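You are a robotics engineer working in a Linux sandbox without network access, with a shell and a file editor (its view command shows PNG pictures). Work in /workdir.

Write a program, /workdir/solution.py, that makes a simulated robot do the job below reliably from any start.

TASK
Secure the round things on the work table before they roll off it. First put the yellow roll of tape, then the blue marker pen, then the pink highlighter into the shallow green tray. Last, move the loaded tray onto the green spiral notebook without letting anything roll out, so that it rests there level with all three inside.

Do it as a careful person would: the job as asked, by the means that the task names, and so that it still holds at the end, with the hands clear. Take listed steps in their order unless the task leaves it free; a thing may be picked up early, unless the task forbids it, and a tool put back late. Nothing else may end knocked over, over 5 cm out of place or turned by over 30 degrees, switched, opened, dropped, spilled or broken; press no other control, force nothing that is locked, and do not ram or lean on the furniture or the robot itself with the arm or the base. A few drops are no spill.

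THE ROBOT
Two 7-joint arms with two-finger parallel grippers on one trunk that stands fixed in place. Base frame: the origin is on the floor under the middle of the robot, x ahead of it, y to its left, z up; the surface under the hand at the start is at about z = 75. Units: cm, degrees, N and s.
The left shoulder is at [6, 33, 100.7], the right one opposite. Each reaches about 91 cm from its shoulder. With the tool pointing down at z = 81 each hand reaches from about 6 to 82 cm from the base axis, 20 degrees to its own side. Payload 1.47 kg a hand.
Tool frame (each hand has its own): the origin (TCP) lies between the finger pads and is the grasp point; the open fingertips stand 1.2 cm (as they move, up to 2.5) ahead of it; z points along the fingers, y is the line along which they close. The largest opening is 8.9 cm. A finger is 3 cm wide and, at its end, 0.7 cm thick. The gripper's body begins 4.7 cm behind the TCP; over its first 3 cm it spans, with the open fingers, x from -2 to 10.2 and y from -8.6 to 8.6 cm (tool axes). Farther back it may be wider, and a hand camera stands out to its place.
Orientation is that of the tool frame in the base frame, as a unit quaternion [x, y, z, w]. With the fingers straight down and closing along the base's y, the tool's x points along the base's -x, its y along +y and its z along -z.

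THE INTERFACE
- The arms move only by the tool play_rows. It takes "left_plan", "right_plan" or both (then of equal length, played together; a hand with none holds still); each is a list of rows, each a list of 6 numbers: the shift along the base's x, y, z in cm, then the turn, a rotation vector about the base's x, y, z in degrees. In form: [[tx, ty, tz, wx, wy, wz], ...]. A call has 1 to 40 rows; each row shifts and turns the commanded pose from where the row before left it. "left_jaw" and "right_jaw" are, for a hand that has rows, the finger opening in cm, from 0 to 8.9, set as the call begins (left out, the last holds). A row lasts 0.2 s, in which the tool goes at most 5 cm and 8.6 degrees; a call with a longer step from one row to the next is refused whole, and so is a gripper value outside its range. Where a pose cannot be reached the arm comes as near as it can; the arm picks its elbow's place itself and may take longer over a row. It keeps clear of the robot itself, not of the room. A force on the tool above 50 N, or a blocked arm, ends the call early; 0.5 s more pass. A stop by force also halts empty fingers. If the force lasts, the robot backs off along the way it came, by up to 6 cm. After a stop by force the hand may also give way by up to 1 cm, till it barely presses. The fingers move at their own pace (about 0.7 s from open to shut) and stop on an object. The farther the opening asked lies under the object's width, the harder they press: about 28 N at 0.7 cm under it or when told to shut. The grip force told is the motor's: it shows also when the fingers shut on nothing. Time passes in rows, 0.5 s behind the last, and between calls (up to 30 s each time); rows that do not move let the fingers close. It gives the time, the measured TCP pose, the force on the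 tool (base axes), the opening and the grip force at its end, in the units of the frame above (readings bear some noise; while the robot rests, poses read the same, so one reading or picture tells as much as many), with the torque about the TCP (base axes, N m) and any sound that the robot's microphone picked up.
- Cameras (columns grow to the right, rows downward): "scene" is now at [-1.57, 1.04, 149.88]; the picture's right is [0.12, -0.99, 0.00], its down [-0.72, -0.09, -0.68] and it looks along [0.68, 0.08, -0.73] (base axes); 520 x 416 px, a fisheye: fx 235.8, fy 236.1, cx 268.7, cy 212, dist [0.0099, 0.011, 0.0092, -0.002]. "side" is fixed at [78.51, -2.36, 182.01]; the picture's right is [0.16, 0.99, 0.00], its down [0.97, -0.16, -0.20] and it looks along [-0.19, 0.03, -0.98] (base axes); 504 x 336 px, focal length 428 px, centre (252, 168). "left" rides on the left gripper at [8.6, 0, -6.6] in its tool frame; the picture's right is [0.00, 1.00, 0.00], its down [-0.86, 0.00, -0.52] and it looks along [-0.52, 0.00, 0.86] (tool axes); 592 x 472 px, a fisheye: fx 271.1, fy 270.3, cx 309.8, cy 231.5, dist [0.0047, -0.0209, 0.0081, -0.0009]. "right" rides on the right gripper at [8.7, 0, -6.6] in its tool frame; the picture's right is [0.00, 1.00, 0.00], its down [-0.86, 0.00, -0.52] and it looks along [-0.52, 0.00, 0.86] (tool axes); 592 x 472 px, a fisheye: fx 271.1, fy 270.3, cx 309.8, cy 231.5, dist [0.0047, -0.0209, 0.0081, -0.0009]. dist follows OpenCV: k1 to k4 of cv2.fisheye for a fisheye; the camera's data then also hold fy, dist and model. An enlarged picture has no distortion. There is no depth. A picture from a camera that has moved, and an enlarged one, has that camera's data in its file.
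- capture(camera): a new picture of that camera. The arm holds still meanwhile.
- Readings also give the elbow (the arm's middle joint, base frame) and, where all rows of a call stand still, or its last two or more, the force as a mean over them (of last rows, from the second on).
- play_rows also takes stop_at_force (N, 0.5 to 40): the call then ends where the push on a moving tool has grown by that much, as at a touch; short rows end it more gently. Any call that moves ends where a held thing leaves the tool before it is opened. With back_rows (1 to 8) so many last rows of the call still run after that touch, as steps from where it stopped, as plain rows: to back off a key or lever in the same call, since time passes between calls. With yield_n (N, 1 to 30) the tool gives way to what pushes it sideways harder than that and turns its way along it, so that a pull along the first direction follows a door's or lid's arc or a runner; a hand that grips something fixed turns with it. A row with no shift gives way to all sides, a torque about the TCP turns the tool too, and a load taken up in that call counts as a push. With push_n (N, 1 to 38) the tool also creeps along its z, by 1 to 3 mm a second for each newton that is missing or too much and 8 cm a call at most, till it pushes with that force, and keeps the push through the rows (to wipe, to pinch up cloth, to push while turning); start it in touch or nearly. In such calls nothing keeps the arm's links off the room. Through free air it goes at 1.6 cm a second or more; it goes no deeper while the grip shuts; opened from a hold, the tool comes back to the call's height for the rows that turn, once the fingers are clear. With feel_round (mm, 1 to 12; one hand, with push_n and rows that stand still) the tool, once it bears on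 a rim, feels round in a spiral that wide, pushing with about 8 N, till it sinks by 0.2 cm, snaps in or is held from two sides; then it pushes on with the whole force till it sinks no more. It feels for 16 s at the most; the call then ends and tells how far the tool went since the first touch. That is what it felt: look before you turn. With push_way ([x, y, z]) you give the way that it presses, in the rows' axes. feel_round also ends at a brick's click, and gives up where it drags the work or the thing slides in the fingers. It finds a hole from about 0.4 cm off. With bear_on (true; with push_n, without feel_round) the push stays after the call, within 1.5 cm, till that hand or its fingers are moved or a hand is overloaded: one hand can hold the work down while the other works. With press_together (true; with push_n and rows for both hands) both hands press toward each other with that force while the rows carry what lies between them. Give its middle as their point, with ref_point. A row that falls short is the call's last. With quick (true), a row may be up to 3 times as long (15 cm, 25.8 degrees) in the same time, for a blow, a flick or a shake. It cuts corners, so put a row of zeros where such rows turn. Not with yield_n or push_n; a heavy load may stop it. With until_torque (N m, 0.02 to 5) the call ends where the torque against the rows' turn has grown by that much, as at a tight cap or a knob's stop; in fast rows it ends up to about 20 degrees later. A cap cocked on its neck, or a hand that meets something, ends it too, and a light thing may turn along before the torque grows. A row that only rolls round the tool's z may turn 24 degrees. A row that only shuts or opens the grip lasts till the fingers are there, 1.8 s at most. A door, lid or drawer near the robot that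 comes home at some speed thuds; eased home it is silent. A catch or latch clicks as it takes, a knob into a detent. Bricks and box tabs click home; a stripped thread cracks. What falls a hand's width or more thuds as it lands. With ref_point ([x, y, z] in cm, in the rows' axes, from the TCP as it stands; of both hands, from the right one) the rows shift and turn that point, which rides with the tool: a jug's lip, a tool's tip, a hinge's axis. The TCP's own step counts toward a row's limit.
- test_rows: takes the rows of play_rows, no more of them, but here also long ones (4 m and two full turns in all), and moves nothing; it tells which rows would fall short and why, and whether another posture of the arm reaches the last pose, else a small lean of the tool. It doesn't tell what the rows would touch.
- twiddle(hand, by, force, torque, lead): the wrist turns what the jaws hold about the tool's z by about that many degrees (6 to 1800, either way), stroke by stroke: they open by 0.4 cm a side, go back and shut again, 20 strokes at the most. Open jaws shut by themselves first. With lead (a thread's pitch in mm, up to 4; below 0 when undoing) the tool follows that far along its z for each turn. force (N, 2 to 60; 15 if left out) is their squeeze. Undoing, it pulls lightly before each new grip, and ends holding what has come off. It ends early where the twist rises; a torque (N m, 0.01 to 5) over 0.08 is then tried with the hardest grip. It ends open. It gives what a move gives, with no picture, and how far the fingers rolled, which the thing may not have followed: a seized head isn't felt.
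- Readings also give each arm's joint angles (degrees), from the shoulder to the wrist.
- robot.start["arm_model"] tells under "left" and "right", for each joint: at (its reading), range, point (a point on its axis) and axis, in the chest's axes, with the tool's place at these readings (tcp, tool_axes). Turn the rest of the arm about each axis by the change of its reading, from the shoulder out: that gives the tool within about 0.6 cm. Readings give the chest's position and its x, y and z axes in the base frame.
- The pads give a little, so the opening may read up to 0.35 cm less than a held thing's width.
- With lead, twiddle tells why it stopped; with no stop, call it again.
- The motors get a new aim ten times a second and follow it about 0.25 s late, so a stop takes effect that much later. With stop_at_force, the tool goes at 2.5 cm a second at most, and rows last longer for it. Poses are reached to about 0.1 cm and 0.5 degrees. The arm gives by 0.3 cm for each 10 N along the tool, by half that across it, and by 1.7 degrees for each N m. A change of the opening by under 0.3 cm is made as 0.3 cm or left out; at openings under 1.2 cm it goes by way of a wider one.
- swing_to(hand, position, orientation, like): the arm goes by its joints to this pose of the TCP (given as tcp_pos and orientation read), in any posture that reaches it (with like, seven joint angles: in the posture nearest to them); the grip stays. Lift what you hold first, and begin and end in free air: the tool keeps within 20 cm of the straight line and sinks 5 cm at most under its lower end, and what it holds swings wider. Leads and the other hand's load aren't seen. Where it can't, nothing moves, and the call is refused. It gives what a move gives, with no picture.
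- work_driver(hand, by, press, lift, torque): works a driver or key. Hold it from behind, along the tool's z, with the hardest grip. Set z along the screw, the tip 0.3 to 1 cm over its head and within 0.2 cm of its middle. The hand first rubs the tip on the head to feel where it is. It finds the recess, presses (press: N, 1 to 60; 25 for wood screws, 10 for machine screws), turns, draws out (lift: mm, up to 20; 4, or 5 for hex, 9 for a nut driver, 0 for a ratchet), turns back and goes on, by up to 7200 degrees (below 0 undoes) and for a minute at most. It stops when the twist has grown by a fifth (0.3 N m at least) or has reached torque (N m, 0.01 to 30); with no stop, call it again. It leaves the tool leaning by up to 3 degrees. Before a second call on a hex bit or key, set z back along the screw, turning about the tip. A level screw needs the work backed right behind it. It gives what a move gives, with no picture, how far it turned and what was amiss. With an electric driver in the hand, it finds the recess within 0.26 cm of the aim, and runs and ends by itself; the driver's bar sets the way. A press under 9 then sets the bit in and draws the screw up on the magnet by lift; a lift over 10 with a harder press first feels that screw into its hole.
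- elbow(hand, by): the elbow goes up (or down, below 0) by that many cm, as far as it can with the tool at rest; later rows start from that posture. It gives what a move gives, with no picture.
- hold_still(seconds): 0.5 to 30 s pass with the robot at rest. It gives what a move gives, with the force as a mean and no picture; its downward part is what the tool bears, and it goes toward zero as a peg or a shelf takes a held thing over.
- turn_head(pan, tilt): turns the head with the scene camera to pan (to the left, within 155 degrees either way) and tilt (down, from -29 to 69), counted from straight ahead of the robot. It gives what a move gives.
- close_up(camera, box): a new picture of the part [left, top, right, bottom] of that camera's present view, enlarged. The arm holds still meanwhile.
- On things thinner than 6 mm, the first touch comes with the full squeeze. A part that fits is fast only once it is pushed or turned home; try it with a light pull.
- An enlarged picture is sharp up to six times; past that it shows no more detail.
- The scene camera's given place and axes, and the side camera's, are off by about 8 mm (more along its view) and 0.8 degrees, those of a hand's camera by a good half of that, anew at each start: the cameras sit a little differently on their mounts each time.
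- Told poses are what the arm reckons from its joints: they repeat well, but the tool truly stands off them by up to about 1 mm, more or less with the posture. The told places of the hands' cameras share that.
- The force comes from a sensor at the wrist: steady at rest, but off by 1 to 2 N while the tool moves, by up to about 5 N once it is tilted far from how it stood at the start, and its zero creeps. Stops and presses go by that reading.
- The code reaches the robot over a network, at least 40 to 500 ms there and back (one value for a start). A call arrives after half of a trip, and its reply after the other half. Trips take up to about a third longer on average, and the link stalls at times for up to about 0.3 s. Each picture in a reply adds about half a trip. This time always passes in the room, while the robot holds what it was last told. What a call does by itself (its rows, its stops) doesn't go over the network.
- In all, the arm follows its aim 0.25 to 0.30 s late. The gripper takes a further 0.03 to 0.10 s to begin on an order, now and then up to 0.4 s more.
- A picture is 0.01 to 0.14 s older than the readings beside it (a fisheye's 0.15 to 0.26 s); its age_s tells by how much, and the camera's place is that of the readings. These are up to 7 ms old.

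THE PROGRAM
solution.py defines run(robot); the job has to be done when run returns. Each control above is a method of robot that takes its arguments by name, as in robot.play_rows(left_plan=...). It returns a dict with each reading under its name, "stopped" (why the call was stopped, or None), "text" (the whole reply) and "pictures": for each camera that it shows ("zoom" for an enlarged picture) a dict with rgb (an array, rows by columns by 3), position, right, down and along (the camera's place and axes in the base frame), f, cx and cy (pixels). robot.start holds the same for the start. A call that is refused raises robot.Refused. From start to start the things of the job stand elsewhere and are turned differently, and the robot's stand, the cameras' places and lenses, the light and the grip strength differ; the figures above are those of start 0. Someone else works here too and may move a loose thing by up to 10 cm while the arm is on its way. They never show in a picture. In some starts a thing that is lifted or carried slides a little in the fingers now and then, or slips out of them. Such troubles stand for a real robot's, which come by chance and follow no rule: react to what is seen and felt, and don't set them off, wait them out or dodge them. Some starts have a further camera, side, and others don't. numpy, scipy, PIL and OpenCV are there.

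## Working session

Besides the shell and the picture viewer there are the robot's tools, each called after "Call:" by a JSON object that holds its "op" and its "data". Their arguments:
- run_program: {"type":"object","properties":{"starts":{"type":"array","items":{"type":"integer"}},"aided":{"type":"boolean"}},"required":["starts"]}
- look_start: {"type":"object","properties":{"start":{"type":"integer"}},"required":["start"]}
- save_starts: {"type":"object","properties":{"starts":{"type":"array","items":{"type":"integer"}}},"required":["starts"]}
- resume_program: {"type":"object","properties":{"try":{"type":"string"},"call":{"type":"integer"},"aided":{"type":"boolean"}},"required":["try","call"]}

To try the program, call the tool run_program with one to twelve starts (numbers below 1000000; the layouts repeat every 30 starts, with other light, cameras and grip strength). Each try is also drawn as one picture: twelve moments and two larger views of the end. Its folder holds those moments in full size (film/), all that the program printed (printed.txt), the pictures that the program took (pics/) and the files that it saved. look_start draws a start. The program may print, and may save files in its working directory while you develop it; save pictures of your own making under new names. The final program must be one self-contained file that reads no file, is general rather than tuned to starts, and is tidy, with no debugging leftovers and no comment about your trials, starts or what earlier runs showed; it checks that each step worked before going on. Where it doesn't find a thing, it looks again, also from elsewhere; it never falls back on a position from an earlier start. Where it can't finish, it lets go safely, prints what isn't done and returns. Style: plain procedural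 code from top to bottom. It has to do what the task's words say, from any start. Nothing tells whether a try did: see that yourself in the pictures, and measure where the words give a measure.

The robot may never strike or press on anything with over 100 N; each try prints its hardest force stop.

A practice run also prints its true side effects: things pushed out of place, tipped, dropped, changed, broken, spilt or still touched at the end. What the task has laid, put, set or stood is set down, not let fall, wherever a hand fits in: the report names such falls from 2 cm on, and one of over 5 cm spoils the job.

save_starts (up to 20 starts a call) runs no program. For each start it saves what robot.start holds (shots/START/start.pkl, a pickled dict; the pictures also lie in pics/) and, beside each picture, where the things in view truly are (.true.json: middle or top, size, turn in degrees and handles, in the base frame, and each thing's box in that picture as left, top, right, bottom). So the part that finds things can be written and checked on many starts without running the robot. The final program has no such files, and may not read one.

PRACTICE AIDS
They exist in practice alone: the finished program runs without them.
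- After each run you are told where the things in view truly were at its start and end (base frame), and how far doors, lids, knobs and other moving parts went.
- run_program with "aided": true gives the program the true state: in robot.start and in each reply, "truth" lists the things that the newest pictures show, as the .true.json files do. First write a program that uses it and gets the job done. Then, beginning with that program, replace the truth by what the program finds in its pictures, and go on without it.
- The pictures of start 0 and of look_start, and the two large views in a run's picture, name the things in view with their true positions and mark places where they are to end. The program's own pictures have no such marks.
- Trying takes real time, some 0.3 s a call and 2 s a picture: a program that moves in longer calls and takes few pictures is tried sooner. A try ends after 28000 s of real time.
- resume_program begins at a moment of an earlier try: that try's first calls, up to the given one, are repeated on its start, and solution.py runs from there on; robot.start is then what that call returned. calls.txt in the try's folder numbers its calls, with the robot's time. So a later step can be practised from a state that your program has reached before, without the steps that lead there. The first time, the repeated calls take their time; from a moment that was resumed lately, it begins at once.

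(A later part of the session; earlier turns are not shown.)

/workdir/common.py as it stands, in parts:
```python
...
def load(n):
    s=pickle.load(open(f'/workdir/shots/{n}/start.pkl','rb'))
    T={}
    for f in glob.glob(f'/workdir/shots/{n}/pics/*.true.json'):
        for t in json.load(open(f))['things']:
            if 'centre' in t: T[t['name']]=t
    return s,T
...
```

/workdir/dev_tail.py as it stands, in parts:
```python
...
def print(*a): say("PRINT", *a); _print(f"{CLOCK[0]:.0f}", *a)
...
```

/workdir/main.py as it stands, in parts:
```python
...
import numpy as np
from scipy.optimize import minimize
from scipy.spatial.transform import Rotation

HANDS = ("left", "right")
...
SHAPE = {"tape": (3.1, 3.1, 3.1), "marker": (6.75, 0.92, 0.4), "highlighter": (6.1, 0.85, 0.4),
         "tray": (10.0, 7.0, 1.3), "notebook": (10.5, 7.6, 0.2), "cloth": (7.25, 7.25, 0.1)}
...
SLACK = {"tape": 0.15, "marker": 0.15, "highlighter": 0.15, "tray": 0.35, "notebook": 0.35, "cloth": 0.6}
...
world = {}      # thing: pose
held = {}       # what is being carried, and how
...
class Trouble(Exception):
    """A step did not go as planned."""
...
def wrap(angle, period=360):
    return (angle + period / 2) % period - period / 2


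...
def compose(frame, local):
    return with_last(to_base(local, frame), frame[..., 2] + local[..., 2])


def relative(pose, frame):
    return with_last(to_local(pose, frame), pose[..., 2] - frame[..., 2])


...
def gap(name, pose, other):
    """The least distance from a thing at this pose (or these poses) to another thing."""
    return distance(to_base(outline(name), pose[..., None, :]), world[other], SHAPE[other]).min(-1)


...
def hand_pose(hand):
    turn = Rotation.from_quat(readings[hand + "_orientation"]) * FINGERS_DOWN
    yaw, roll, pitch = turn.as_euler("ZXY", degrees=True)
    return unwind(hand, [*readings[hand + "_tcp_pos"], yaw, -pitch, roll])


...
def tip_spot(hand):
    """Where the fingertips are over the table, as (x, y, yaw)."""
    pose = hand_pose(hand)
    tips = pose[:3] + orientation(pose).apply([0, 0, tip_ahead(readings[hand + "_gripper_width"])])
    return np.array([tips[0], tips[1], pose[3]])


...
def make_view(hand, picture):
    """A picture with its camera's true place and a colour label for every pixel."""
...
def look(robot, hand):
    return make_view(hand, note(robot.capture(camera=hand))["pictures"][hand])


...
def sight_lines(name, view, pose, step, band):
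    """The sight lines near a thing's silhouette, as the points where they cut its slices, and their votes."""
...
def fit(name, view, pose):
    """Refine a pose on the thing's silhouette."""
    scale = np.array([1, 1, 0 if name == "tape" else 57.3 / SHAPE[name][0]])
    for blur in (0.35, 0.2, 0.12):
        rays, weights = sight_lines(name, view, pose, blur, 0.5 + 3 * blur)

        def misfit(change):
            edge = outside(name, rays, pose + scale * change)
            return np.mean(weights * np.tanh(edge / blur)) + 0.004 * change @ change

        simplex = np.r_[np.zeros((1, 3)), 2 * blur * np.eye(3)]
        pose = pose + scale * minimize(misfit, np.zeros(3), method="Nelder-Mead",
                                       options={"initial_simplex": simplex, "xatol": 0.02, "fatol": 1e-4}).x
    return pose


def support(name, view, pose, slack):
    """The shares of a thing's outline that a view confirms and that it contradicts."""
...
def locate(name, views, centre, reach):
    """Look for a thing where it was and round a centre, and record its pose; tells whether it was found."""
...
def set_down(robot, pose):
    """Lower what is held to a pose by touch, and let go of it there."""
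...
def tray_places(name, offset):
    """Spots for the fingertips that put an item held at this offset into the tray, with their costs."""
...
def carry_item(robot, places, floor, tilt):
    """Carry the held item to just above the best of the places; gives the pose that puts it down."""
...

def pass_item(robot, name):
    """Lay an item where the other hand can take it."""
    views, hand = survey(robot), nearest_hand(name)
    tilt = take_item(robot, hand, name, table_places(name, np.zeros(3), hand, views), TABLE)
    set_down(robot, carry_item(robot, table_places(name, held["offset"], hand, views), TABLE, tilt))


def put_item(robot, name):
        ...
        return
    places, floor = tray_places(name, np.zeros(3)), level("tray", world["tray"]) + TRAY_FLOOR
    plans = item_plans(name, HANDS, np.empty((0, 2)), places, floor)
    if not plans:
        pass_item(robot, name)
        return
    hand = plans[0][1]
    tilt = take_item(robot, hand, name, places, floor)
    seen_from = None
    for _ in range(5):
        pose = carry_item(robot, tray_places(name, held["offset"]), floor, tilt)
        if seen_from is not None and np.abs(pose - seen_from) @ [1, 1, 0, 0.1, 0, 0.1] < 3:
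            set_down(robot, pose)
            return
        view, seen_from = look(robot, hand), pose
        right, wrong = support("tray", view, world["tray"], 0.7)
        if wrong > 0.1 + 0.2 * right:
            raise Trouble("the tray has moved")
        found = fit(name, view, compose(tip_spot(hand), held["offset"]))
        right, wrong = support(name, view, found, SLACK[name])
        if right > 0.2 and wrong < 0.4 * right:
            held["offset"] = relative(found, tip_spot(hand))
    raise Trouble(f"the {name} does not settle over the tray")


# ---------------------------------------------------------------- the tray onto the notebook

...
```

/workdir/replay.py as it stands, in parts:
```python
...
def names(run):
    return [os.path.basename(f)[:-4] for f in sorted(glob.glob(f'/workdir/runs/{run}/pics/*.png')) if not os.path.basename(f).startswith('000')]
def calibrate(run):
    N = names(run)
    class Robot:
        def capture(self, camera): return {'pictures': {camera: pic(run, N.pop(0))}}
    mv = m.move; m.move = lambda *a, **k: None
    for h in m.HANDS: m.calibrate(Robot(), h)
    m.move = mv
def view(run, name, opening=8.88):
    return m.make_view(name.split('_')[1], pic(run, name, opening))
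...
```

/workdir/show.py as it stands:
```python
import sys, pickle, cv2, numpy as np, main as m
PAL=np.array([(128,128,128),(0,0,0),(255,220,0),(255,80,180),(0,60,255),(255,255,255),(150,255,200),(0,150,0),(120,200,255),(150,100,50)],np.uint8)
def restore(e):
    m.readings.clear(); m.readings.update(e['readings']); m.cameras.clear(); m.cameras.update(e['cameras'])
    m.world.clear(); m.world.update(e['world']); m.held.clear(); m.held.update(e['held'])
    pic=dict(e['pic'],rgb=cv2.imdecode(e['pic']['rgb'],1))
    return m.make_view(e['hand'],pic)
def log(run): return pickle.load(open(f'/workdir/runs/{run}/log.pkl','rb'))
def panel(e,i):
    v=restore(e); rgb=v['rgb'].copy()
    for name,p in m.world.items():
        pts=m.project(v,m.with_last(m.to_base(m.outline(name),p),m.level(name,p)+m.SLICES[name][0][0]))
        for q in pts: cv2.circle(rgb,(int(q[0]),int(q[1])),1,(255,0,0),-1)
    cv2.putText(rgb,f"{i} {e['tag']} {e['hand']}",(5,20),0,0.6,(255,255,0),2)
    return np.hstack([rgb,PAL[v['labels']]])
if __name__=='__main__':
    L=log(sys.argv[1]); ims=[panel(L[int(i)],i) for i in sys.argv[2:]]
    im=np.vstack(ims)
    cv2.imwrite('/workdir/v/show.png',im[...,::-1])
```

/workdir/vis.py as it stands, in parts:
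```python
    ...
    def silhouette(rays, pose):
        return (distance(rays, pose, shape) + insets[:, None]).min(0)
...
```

View /workdir/v/a.png

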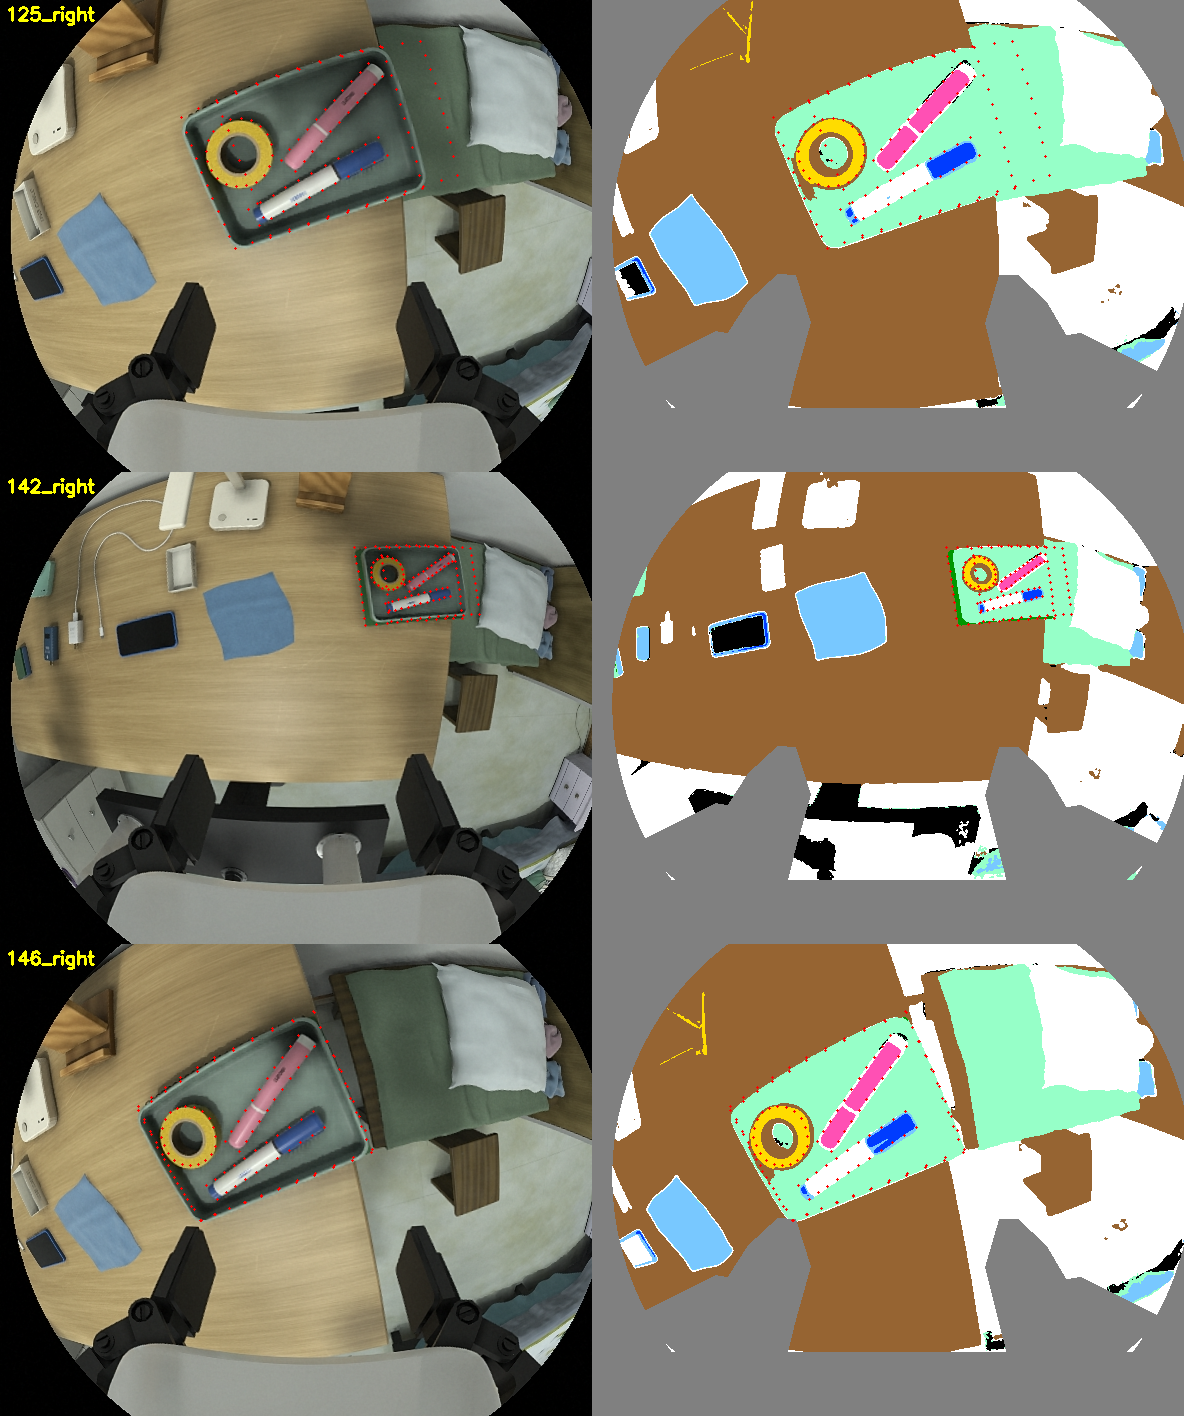

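```bash
cd /workdir && cp main.py main_032.py && python3 - <<'E'
s=open('main.py').read()
s=s.replace('''from scipy.optimize import minimize
''','''from scipy.optimize import minimize
from scipy.spatial import KDTree
''')
s=s.replace('''    """Refine a pose on the thing's silhouette."""
    scale = np.array([1, 1, 0 if name == "tape" else 57.3 / SHAPE[name][0]])
    for blur in (0.35, 0.2, 0.12):
        rays, weights = sight_lines(name, view, pose, blur, 0.5 + 3 * blur)
''','''    """Refine a pose on the thing's silhouette, leaving out stretches where its colour runs on into the background."""
    scale = np.array([1, 1, 0 if name == "tape" else 57.3 / SHAPE[name][0]])
    for blur in (0.35, 0.2, 0.12):
        band = 0.5 + 3 * blur
        rays, weights = sight_lines(name, view, pose, blur, band)
        weights *= KDTree(rays[0, weights < 0]).query(rays[0])[0] < band + 0.5
''')
open('main.py','w').write(s)
E
python3 - <<'E'
from replay import *
from scipy.spatial import KDTree
print(KDTree(np.empty((0,2))).query(np.zeros((3,2))))
run='033_start160'; calibrate(run)
truth=dict(notebook=[73.8,-45.3,-82],tray=[73.8,-45.5,98],tape=[75.2,-39.6,0],marker=[70.3,-46.1,-72],highlighter=[76.3,-48.6,128])
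for n in [x for x in names(run) if int(x[:3])>=125 and int(x[:3])<260]:
    m.world.clear(); m.world.update({k:np.array(v,float) for k,v in truth.items()})
    v=view(run,n)
    print(n,m.locate('tray',[v],m.world['tray'],14), m.world['tray']-truth['tray'], end=' | ')
    m.world.pop('tray'); print(m.locate('tray',[v],np.array([70,-40]),14), m.world.get('tray'))
E
```

```text
(array([inf, inf, inf]), array([0, 0, 0]))
125_right True [ 0.1  -0.11  0.83] | True [ 73.9  -45.6   98.79]
127_right True [ 0.11 -0.06  1.21] | True [ 73.91 -45.56  99.15]
141_left True [ 0.04 -0.32  0.44] | True [ 73.84 -45.83  98.51]
142_right True [0.29 0.1  1.26] | True [ 74.92 -49.86 100.76]
146_right True [ 0.09 -0.25  0.92] | True [ 73.89 -45.76  98.93]
148_right True [ 0.08 -0.2   0.77] | True [ 73.88 -45.71  98.8 ]
150_right True [ 0.11 -0.08  1.16] | True [ 73.92 -45.57  99.11]
164_left True [-0.06 -0.39  0.63] | True [ 73.74 -45.9   98.58]
165_right True [0.28 0.11 1.26] | True [ 74.08 -45.4   99.29]
168_right True [ 0.13 -0.13  0.85] | True [ 73.92 -45.63  98.84]
170_right True [ 0.09 -0.14  0.85] | True [ 73.89 -45.64  98.87]
173_right True [ 0.11 -0.11  0.85] | True [ 73.91 -45.62  98.87]
175_right True [0.09 0.01 1.25] | True [ 73.89 -45.48  99.19]
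188_left True [-0.15 -0.18  0.18] | True [ 73.65 -45.69  98.12]
189_right True [0.26 0.1  1.26] | True [ 75.44 -51.98 102.43]
193_right True [ 0.15 -0.05  0.91] | True [ 73.94 -45.55  98.92]
195_right True [ 0.13 -0.09  1.16] | True [ 73.94 -45.59  99.13]
208_left True [-0.02 -0.59  0.55] | True [ 73.79 -46.09  98.58]
209_right True [0.29 0.13 1.22] | True [ 75.44 -51.89 102.07]
213_right True [ 0.13 -0.26  0.88] | True [ 73.94 -45.77  98.85]
215_right True [0.19 0.02 0.84] | True [ 73.99 -45.48  98.86]
217_right True [ 0.2  -0.05  1.15] | True [ 73.99 -45.56  99.1 ]
230_left True [-0.01 -0.21  0.83] | True [ 73.79 -45.7   98.86]
231_right True [0.29 0.09 1.13] | True [ 75.33 -51.77 101.34]
235_right True [ 0.11 -0.11  0.76] | True [ 73.92 -45.61  98.67]
237_right True [ 0.11 -0.06  1.11] | True [ 73.92 -45.56  99.1 ]
250_left True [ 0.1  -0.23  1.32] | True [ 73.91 -45.74  99.35]
251_right True [0.34 0.09 0.89] | True [ 75.4  -51.83 101.57]
254_right True [ 0.17 -0.21  0.61] | True [ 73.97 -45.71  98.61]
256_right True [ 0.2  -0.1   1.02] | True [ 74.   -45.62  99.04]
```

```bash
cd /workdir && cat > cmpfit.py <<'E'
"""Locate errors of two versions on the logged views of aided runs."""
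import sys, glob, pickle, importlib, cv2, numpy as np
mods=[importlib.import_module(n) for n in sys.argv[1].split(',')]
out=[]
for run in sorted(sum([glob.glob('runs/'+a) for a in sys.argv[3:]],[])):
    try: L=pickle.load(open(run+'/log.pkl','rb'))
    except Exception: continue
    for i,e in enumerate(L):
        kind=e['tag'].split()[0]
        if kind not in ('survey','look_over','take') or e['held']: continue
        if kind=='survey': things=['notebook','tray','tape','marker','highlighter','cloth']
        else:
            things=[e['tag'].split()[1]]
            if things==['tray'] and kind=='look_over':
                m=mods[0]; m.world.clear(); m.world.update(e['world'])
                things+=[k for k in m.ITEMS if m.gap(k,m.world[k],'tray')<0]
        pic=dict(e['pic'],rgb=cv2.imdecode(e['pic']['rgb'],1)); res=[]; v=None
        for m in mods:
            for d,k in ((m.readings,'readings'),(m.cameras,'cameras'),(m.world,'world'),(m.held,'held')): d.clear(); d.update(e[k])
            v=v or m.make_view(e['hand'],pic); r={}
            for k in things:
                t=e['truth'].get(k)
                if not t: continue
                ok=m.locate(k,[v],np.array(t['centre'][:2])+[3,-2],10)
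                if not ok: r[k]=None; continue
                d=m.world[k]-[*t['centre'][:2],t.get('yaw',0)+90*(k=='notebook')]
                r[k]=(float(np.hypot(*d[:2])),0 if k in('tape','cloth') else float(abs(m.wrap(d[2],180))))
            res.append(r)
        for k in res[0]: out.append((run,i,kind,k,[r[k] for r in res]))
pickle.dump(out,open(sys.argv[2],'wb'))
E
cat > cmpsum.py <<'E'
import sys,pickle,numpy as np
out=sum([pickle.load(open(f,'rb')) for f in sys.argv[1:]],[])
for kind in ('survey','look_over','take'):
    for k in ['notebook','tray','tape','marker','highlighter','cloth']:
        rows=[o for o in out if o[2]==kind and o[3]==k]
        if not rows: continue
        s=f'{kind:10s}{k:12s}n={len(rows):4d} '
        for j in range(len(rows[0][4])):
            a=np.array([o[4][j] for o in rows if o[4][j]])
            s+=f'| miss {len(rows)-len(a):3d} pos mean {a[:,0].mean():.3f} p95 {np.percentile(a[:,0],95):.2f} max {a[:,0].max():.2f} yaw {a[:,1].mean():.2f} max {a[:,1].max():.1f} '
        print(s)
for o in out:
    a,b=o[4][0],o[4][-1]
    if (a and not b) or (a and b and b[0]>a[0]+0.3): print(o)
E
(OMP_NUM_THREADS=1 timeout 560 python3 cmpfit.py main_032,main c1.pkl '029_*' &  OMP_NUM_THREADS=1 timeout 560 python3 cmpfit.py main_032,main c2.pkl '025_*' '020_*'; wait); python3 cmpsum.py c1.pkl c2.pkl
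```

```text
survey    notebook    n=  78 | miss   3 pos mean 0.533 p95 1.27 max 1.65 yaw 0.40 max 1.5 | miss   3 pos mean 0.538 p95 1.26 max 1.66 yaw 0.40 max 1.5 
survey    tray        n=  78 | miss   0 pos mean 0.353 p95 0.81 max 1.00 yaw 0.38 max 1.2 | miss   0 pos mean 0.353 p95 0.81 max 1.00 yaw 0.38 max 1.2 
survey    tape        n=  78 | miss   0 pos mean 0.352 p95 0.72 max 1.23 yaw 0.00 max 0.0 | miss   0 pos mean 0.352 p95 0.72 max 1.23 yaw 0.00 max 0.0 
survey    marker      n=  78 | miss   1 pos mean 0.359 p95 0.67 max 1.18 yaw 0.46 max 1.5 | miss   1 pos mean 0.359 p95 0.67 max 1.18 yaw 0.46 max 1.5 
survey    highlighter n=  78 | miss   0 pos mean 0.534 p95 1.20 max 1.65 yaw 0.46 max 1.5 | miss   0 pos mean 0.534 p95 1.20 max 1.65 yaw 0.46 max 1.5 
survey    cloth       n=  72 | miss   0 pos mean 0.369 p95 0.86 max 1.08 yaw 0.00 max 0.0 | miss   0 pos mean 0.432 p95 0.86 max 1.18 yaw 0.00 max 0.0 
look_over notebook    n=  15 | miss   0 pos mean 0.343 p95 0.50 max 0.50 yaw 0.36 max 0.9 | miss   0 pos mean 0.343 p95 0.50 max 0.50 yaw 0.37 max 0.9 
look_over tray        n= 135 | miss   0 pos mean 0.154 p95 0.31 max 0.37 yaw 0.33 max 0.8 | miss   0 pos mean 0.152 p95 0.31 max 0.37 yaw 0.33 max 0.8 
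look_over tape        n= 135 | miss   0 pos mean 0.178 p95 0.36 max 0.40 yaw 0.00 max 0.0 | miss   0 pos mean 0.178 p95 0.36 max 0.40 yaw 0.00 max 0.0 
look_over marker      n= 118 | miss   0 pos mean 0.175 p95 0.31 max 0.44 yaw 0.49 max 1.4 | miss   0 pos mean 0.175 p95 0.31 max 0.44 yaw 0.49 max 1.4 
look_over highlighter n= 100 | miss   0 pos mean 0.290 p95 0.55 max 0.68 yaw 0.38 max 1.1 | miss   0 pos mean 0.289 p95 0.55 max 0.68 yaw 0.38 max 1.1 
take      tray        n=  34 | miss   0 pos mean 0.157 p95 0.34 max 0.43 yaw 0.37 max 1.3 | miss   0 pos mean 0.155 p95 0.34 max 0.43 yaw 0.39 max 1.3 
take      tape        n=  17 | miss   0 pos mean 0.082 p95 0.16 max 0.16 yaw 0.00 max 0.0 | miss   0 pos mean 0.082 p95 0.16 max 0.16 yaw 0.00 max 0.0 
take      marker      n=  18 | miss   0 pos mean 0.195 p95 0.28 max 0.31 yaw 0.48 max 0.9 | miss   0 pos mean 0.195 p95 0.28 max 0.31 yaw 0.48 max 0.9 
take      highlighter n=  16 | miss   0 pos mean 0.326 p95 0.90 max 0.94 yaw 0.37 max 1.2 | miss   0 pos mean 0.326 p95 0.90 max 0.94 yaw 0.37 max 1.2 
```

```bash
cd /workdir && diff main_032.py main.py; python3 - <<'E'
from replay import *
run='033_start160'; calibrate(run)
truth=dict(notebook=[73.8,-45.3,-82],tray=[73.8,-45.5,98],tape=[75.2,-39.6,0],marker=[70.3,-46.1,-72],highlighter=[76.3,-48.6,128])
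for n in ['125_right','127_right','141_left','142_right','146_right','189_right','193_right','209_right']:
    v=view(run,n)
    for prior in ([73.8,-45.5,98],[74.4,-48.5,99],[75.4,-51.8,101.5]):
        m.world.clear(); m.world.update({k:np.array(v,float) for k,v in truth.items()})
        p=m.fit('tray',v,np.array(prior,float)); s=m.support('tray',v,p,0.35)
        m.world['tray']=np.array(prior,float)
        ok=m.locate('tray',[v],m.world['tray'],14)
        print(n,prior,'fit',p,np.array(s),'->',ok,m.world['tray']-truth['tray'])
E
ls runs/033_start168/pics | grep png | head -30 | tr '\n' ' '; head -n 70 runs/033_start168/calls.txt | tr '\n' ';'
```

```text
11a12
> from scipy.spatial import KDTree
556c557
<     """Refine a pose on the thing's silhouette."""
---
>     """Refine a pose on the thing's silhouette, leaving out stretches where its colour runs on into the background."""
559c560,562
<         rays, weights = sight_lines(name, view, pose, blur, 0.5 + 3 * blur)
---
>         band = 0.5 + 3 * blur
>         rays, weights = sight_lines(name, view, pose, blur, band)
>         weights *= KDTree(rays[0, weights < 0]).query(rays[0])[0] < band + 0.5
125_right [73.8, -45.5, 98] fit [ 73.9  -45.61  98.83] [0.74 0.06] -> True [ 0.1  -0.11  0.83]
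125_right [74.4, -48.5, 99] fit [ 73.9  -45.61  98.76] [0.74 0.06] -> True [ 0.1  -0.11  0.76]
125_right [75.4, -51.8, 101.5] fit [ 74.26 -47.91  98.77] [0.48 0.06] -> True [ 0.1  -0.09  0.8 ]
127_right [73.8, -45.5, 98] fit [ 73.91 -45.56  99.21] [0.77 0.04] -> True [ 0.11 -0.06  1.21]
127_right [74.4, -48.5, 99] fit [ 73.91 -45.56  99.21] [0.77 0.04] -> True [ 0.11 -0.06  1.21]
127_right [75.4, -51.8, 101.5] fit [ 74.34 -48.05  99.64] [0.52 0.04] -> True [ 0.11 -0.06  1.19]
141_left [73.8, -45.5, 98] fit [ 73.84 -45.82  98.44] [0.57 0.  ] -> True [ 0.04 -0.32  0.44]
141_left [74.4, -48.5, 99] fit [ 73.85 -45.83  98.53] [0.57 0.  ] -> True [ 0.05 -0.33  0.53]
141_left [75.4, -51.8, 101.5] fit [ 74.18 -52.9   93.17] [0.27 0.04] -> True [ 0.04 -0.33  0.48]
142_right [73.8, -45.5, 98] fit [ 74.09 -45.4   99.26] [0.72 0.  ] -> True [0.29 0.1  1.26]
142_right [74.4, -48.5, 99] fit [ 74.09 -45.41  99.25] [0.72 0.  ] -> True [0.29 0.09 1.25]
142_right [75.4, -51.8, 101.5] fit [ 74.5  -47.87  99.31] [0.47 0.05] -> True [0.29 0.08 1.28]
146_right [73.8, -45.5, 98] fit [ 73.89 -45.75  98.92] [0.8  0.06] -> True [ 0.09 -0.25  0.92]
146_right [74.4, -48.5, 99] fit [ 73.89 -45.75  98.86] [0.81 0.06] -> True [ 0.09 -0.25  0.86]
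146_right [75.4, -51.8, 101.5] fit [ 74.46 -49.78  97.76] [0.55 0.09] -> True [ 0.09 -0.26  0.89]
189_right [73.8, -45.5, 98] fit [ 74.06 -45.4   99.26] [0.72 0.  ] -> True [0.26 0.1  1.26]
189_right [74.4, -48.5, 99] fit [ 74.06 -45.39  99.35] [0.72 0.  ] -> True [0.26 0.11 1.35]
189_right [75.4, -51.8, 101.5] fit [ 75.44 -51.99 102.27] [0.41 0.02] -> True [ 1.64 -6.49  4.27]
193_right [73.8, -45.5, 98] fit [ 73.95 -45.55  98.91] [0.74 0.07] -> True [ 0.15 -0.05  0.91]
193_right [74.4, -48.5, 99] fit [ 73.93 -45.49  98.92] [0.74 0.06] -> True [0.13 0.01 0.92]
193_right [75.4, -51.8, 101.5] fit [ 74.34 -48.05  98.92] [0.48 0.07] -> True [ 0.14 -0.05  0.89]
209_right [73.8, -45.5, 98] fit [ 74.09 -45.37  99.22] [0.72 0.  ] -> True [0.29 0.13 1.22]
209_right [74.4, -48.5, 99] fit [ 74.1  -45.39  99.21] [0.72 0.  ] -> True [0.3  0.11 1.21]
209_right [75.4, -51.8, 101.5] fit [ 74.52 -47.97  99.3 ] [0.46 0.06] -> True [0.3  0.12 1.15]
000_left.png 000_right.png 000_scene.png 000_side.png 005_left.png 007_left.png 010_right.png 012_right.png 013_left.png 014_right.png 018_right.png 022_left.png 025_left.png 036_left.png 039_left.png 043_left.png 046_left.png 049_left.png 062_left.png 063_right.png 067_right.png 071_left.png 074_left.png 085_left.png 088_left.png 091_left.png 101_left.png 104_left.png 107_left.png 117_left.png 1 3.1 s swing_to;2 6.8 s swing_to;3 8.7 s play_rows;4 8.7 s capture;5 10.6 s play_rows;6 10.7 s capture;7 12.9 s play_rows;8 12.9 s capture;9 14.8 s play_rows;10 14.9 s capture;11 15.2 s capture;12 15.3 s capture;13 21.2 s play_rows;14 24.1 s play_rows;15 24.2 s capture;16 28.2 s play_rows;17 30.7 s play_rows;18 30.7 s capture;19 31.1 s test_rows;20 32.7 s play_rows;21 32.7 s capture;22 34.1 s play_rows;23 39.1 s play_rows;24 40.3 s play_rows;25 41.9 s play_rows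;26 43.8 s play_rows;27 44.0 s test_rows;28 48.0 s play_rows;29 48.1 s capture;30 48.4 s test_rows;31 50.6 s play_rows;32 50.7 s capture;33 51.0 s test_rows;34 53.0 s play_rows;35 53.1 s capture;36 53.4 s test_rows;37 55.4 s play_rows;38 55.5 s capture;39 55.9 s test_rows;40 57.9 s play_rows;41 57.9 s capture;42 59.3 s play_rows;43 64.9 s play_rows;44 69.3 s play_rows;45 71.0 s play_rows;46 73.0 s play_rows;47 74.6 s play_rows;48 77.2 s play_rows;49 79.6 s play_rows;50 79.7 s capture;51 79.8 s capture;52 86.2 s play_rows;53 89.2 s play_rows;54 89.2 s capture;55 93.3 s play_rows;56 95.8 s play_rows;57 95.8 s capture;58 96.1 s test_rows;59 97.8 s play_rows;60 97.8 s capture;61 99.2 s play_rows;62 104.1 s play_rows;63 105.4 s play_rows;64 107.2 s play_rows;65 109.0 s play_rows;66 109.2 s test_rows;67 113.2 s play_rows;68 113.3 s capture;69 113.6 s test_rows;70 115.8 s play_rows;
```

```bash
cd /workdir && python3 - <<'E'
from replay import *
run='033_start168'; calibrate(run)
ims=[]
m.world['tray']=np.array([57,-1,-158.]); m.world['notebook']=np.array([60.5,-26,-44.])
for n in ['025_left','036_left','039_left','043_left','046_left','049_left']:
    v=view(run,n,6.0)
    print(n,m.hand_pose('left'),m.tip_spot('left'), m.relative(m.tip_spot('left'),m.world['tray']))
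    ims.append(v['rgb'][...,::-1])
cv2.imwrite('v/a.png',np.vstack([np.hstack(ims[:3]),np.hstack(ims[3:])]))
E
```

```text
025_left [41.58 33.77 81.05 -0.15 -0.21 -0.28] [41.57 33.76 -0.15] [  1.29 -38.01 157.85]
036_left [ 51.38  -0.39  80.95 -67.65  -0.06   0.23] [ 51.39  -0.39 -67.65] [ 4.97 -2.67 90.35]
039_left [ 51.59  -0.39  80.98 -37.58   0.19  -0.17] [ 51.59  -0.4  -37.58] [  4.79  -2.58 120.42]
043_left [ 51.4   -0.62  81.07 -67.28   0.16   0.06] [ 51.41  -0.62 -67.28] [ 5.04 -2.45 90.72]
046_left [ 51.55  -0.41  81.04 -37.7    0.25  -0.09] [ 51.56  -0.41 -37.7 ] [  4.83  -2.58 120.3 ]
049_left [ 51.37  -0.5   80.93 -67.62  -0.02   0.1 ] [ 51.37  -0.5  -67.62] [ 5.03 -2.57 90.38]
```

View /workdir/v/a.png

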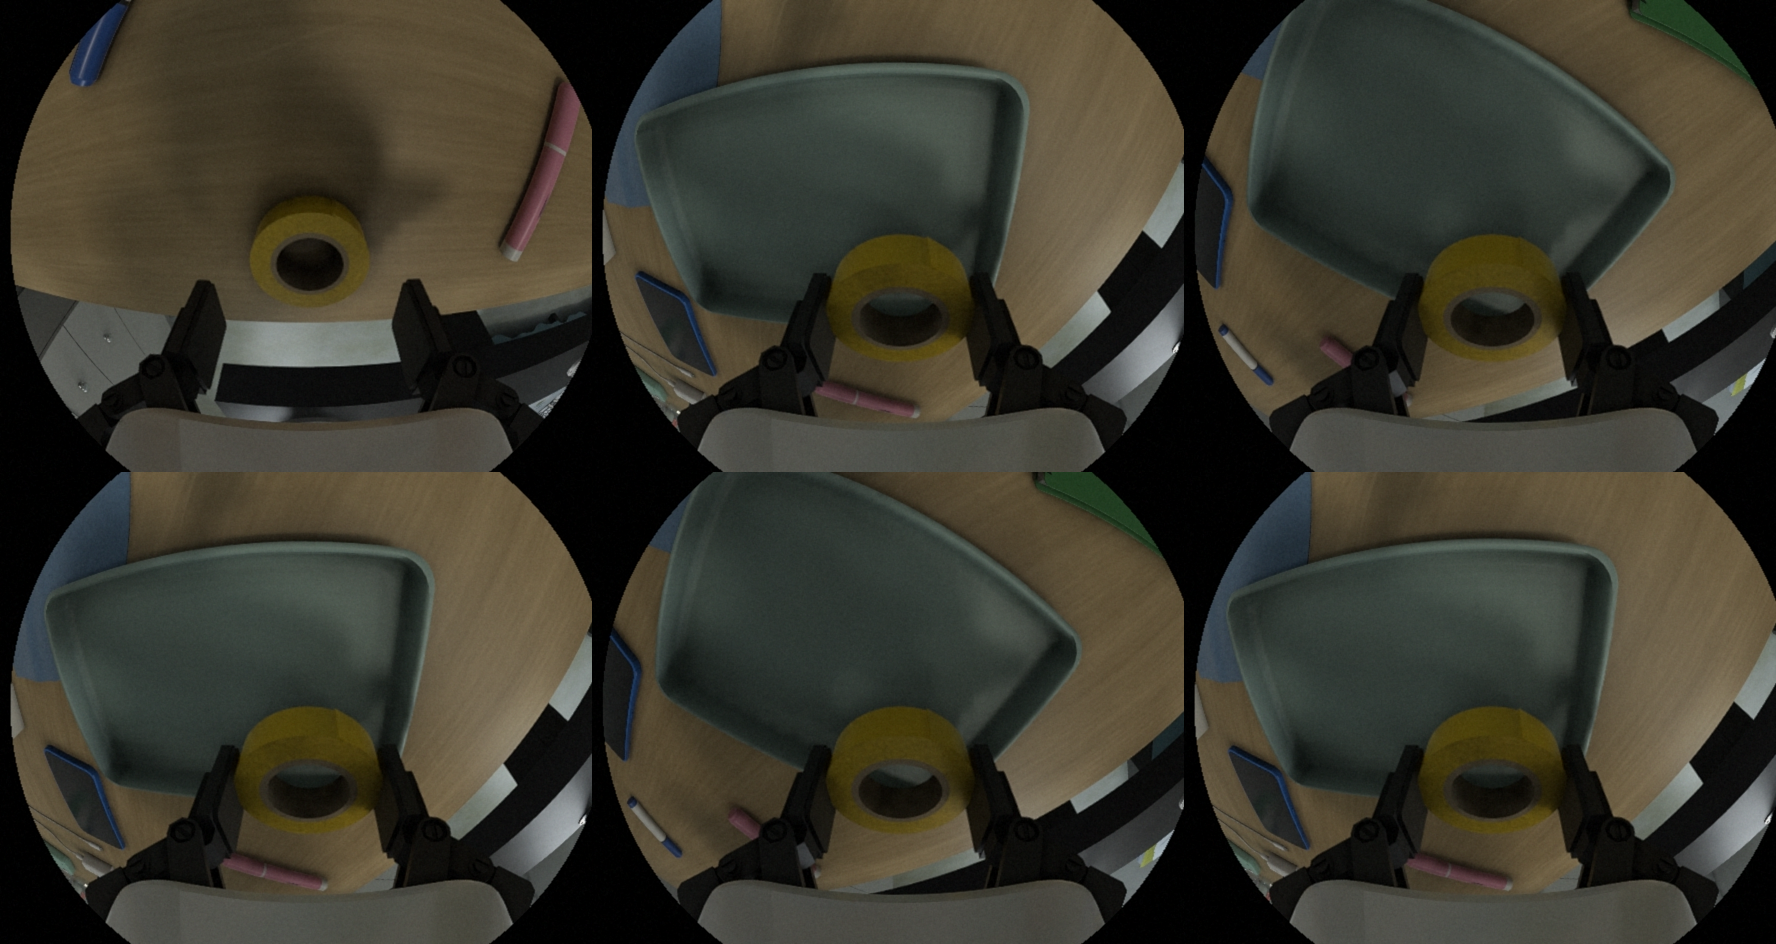

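```bash
cd /workdir && python3 - <<'E'
s=open('main.py').read()
old=s[s.index('    seen_from = None\n    for _ in range(5):'):s.index('# ---------------------------------------------------------------- the tray onto the notebook')]
new='''    pose = carry_item(robot, tray_places(name, held["offset"]), floor, tilt)
    for _ in range(3):
        check_load(look(robot, hand))
        seen_from, pose = pose, carry_item(robot, tray_places(name, held["offset"]), floor, tilt)
        if np.abs(pose - seen_from) @ [1, 1, 0, 0.1, 0, 0.1] < 3:
            break
    set_down(robot, pose)


'''
s=s.replace(old,new)
s=s.replace('''def pass_item(robot, name):
''','''def check_load(view):
    """See that the tray is still under the held item, and measure how that sits in the fingers by now."""
    hand, name = held["hand"], held["name"]
    right, wrong = support("tray", view, world["tray"], 0.7)
    if wrong > 0.1 + 0.2 * right:
        raise Trouble("the tray has moved")
    found = fit(name, view, compose(tip_spot(hand), held["offset"]))
    right, wrong = support(name, view, found, SLACK[name])
    if right > 0.2 and wrong < 0.4 * right:
        held["offset"] = relative(found, tip_spot(hand))


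def pass_item(robot, name):
''')
open('main.py','w').write(s)
E
sed -n '/^def check_load/,/^# ---.*tray onto/p' main.py; awk 'length>120' main.py | wc -l; cp main.py solution.py; python3 -c "import solution"; md5sum solution.py
```

```text
def check_load(view):
    """See that the tray is still under the held item, and measure how that sits in the fingers by now."""
    hand, name = held["hand"], held["name"]
    right, wrong = support("tray", view, world["tray"], 0.7)
    if wrong > 0.1 + 0.2 * right:
        raise Trouble("the tray has moved")
    found = fit(name, view, compose(tip_spot(hand), held["offset"]))
    right, wrong = support(name, view, found, SLACK[name])
    if right > 0.2 and wrong < 0.4 * right:
        held["offset"] = relative(found, tip_spot(hand))


def pass_item(robot, name):
    """Lay an item where the other hand can take it."""
    views, hand = survey(robot), nearest_hand(name)
    tilt = take_item(robot, hand, name, table_places(name, np.zeros(3), hand, views), TABLE)
    set_down(robot, carry_item(robot, table_places(name, held["offset"], hand, views), TABLE, tilt))


def put_item(robot, name):
    """Put an item into the tray, or first do what is needed for that."""
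    fallen.discard(name)
    if not np.isfinite(grip_options(name)[2].min()):
        if gap(name, world[name], "tray") > -1:
            make_room(robot, name)
        elif not stowed(name):
            raise Trouble(f"there is no room for the fingers round the {name}")
        return
    places, floor = tray_places(name, np.zeros(3)), level("tray", world["tray"]) + TRAY_FLOOR
    plans = item_plans(name, HANDS, np.empty((0, 2)), places, floor)
    if not plans:
        pass_item(robot, name)
        return
    hand = plans[0][1]
    tilt = take_item(robot, hand, name, places, floor)
    pose = carry_item(robot, tray_places(name, held["offset"]), floor, tilt)
    for _ in range(3):
        check_load(look(robot, hand))
        seen_from, pose = pose, carry_item(robot, tray_places(name, held["offset"]), floor, tilt)
        if np.abs(pose - seen_from) @ [1, 1, 0, 0.1, 0, 0.1] < 3:
            break
    set_down(robot, pose)


# ---------------------------------------------------------------- the tray onto the notebook
0
e4dac0bb4f95ae7d87b959ebb19d75e1  solution.py
```

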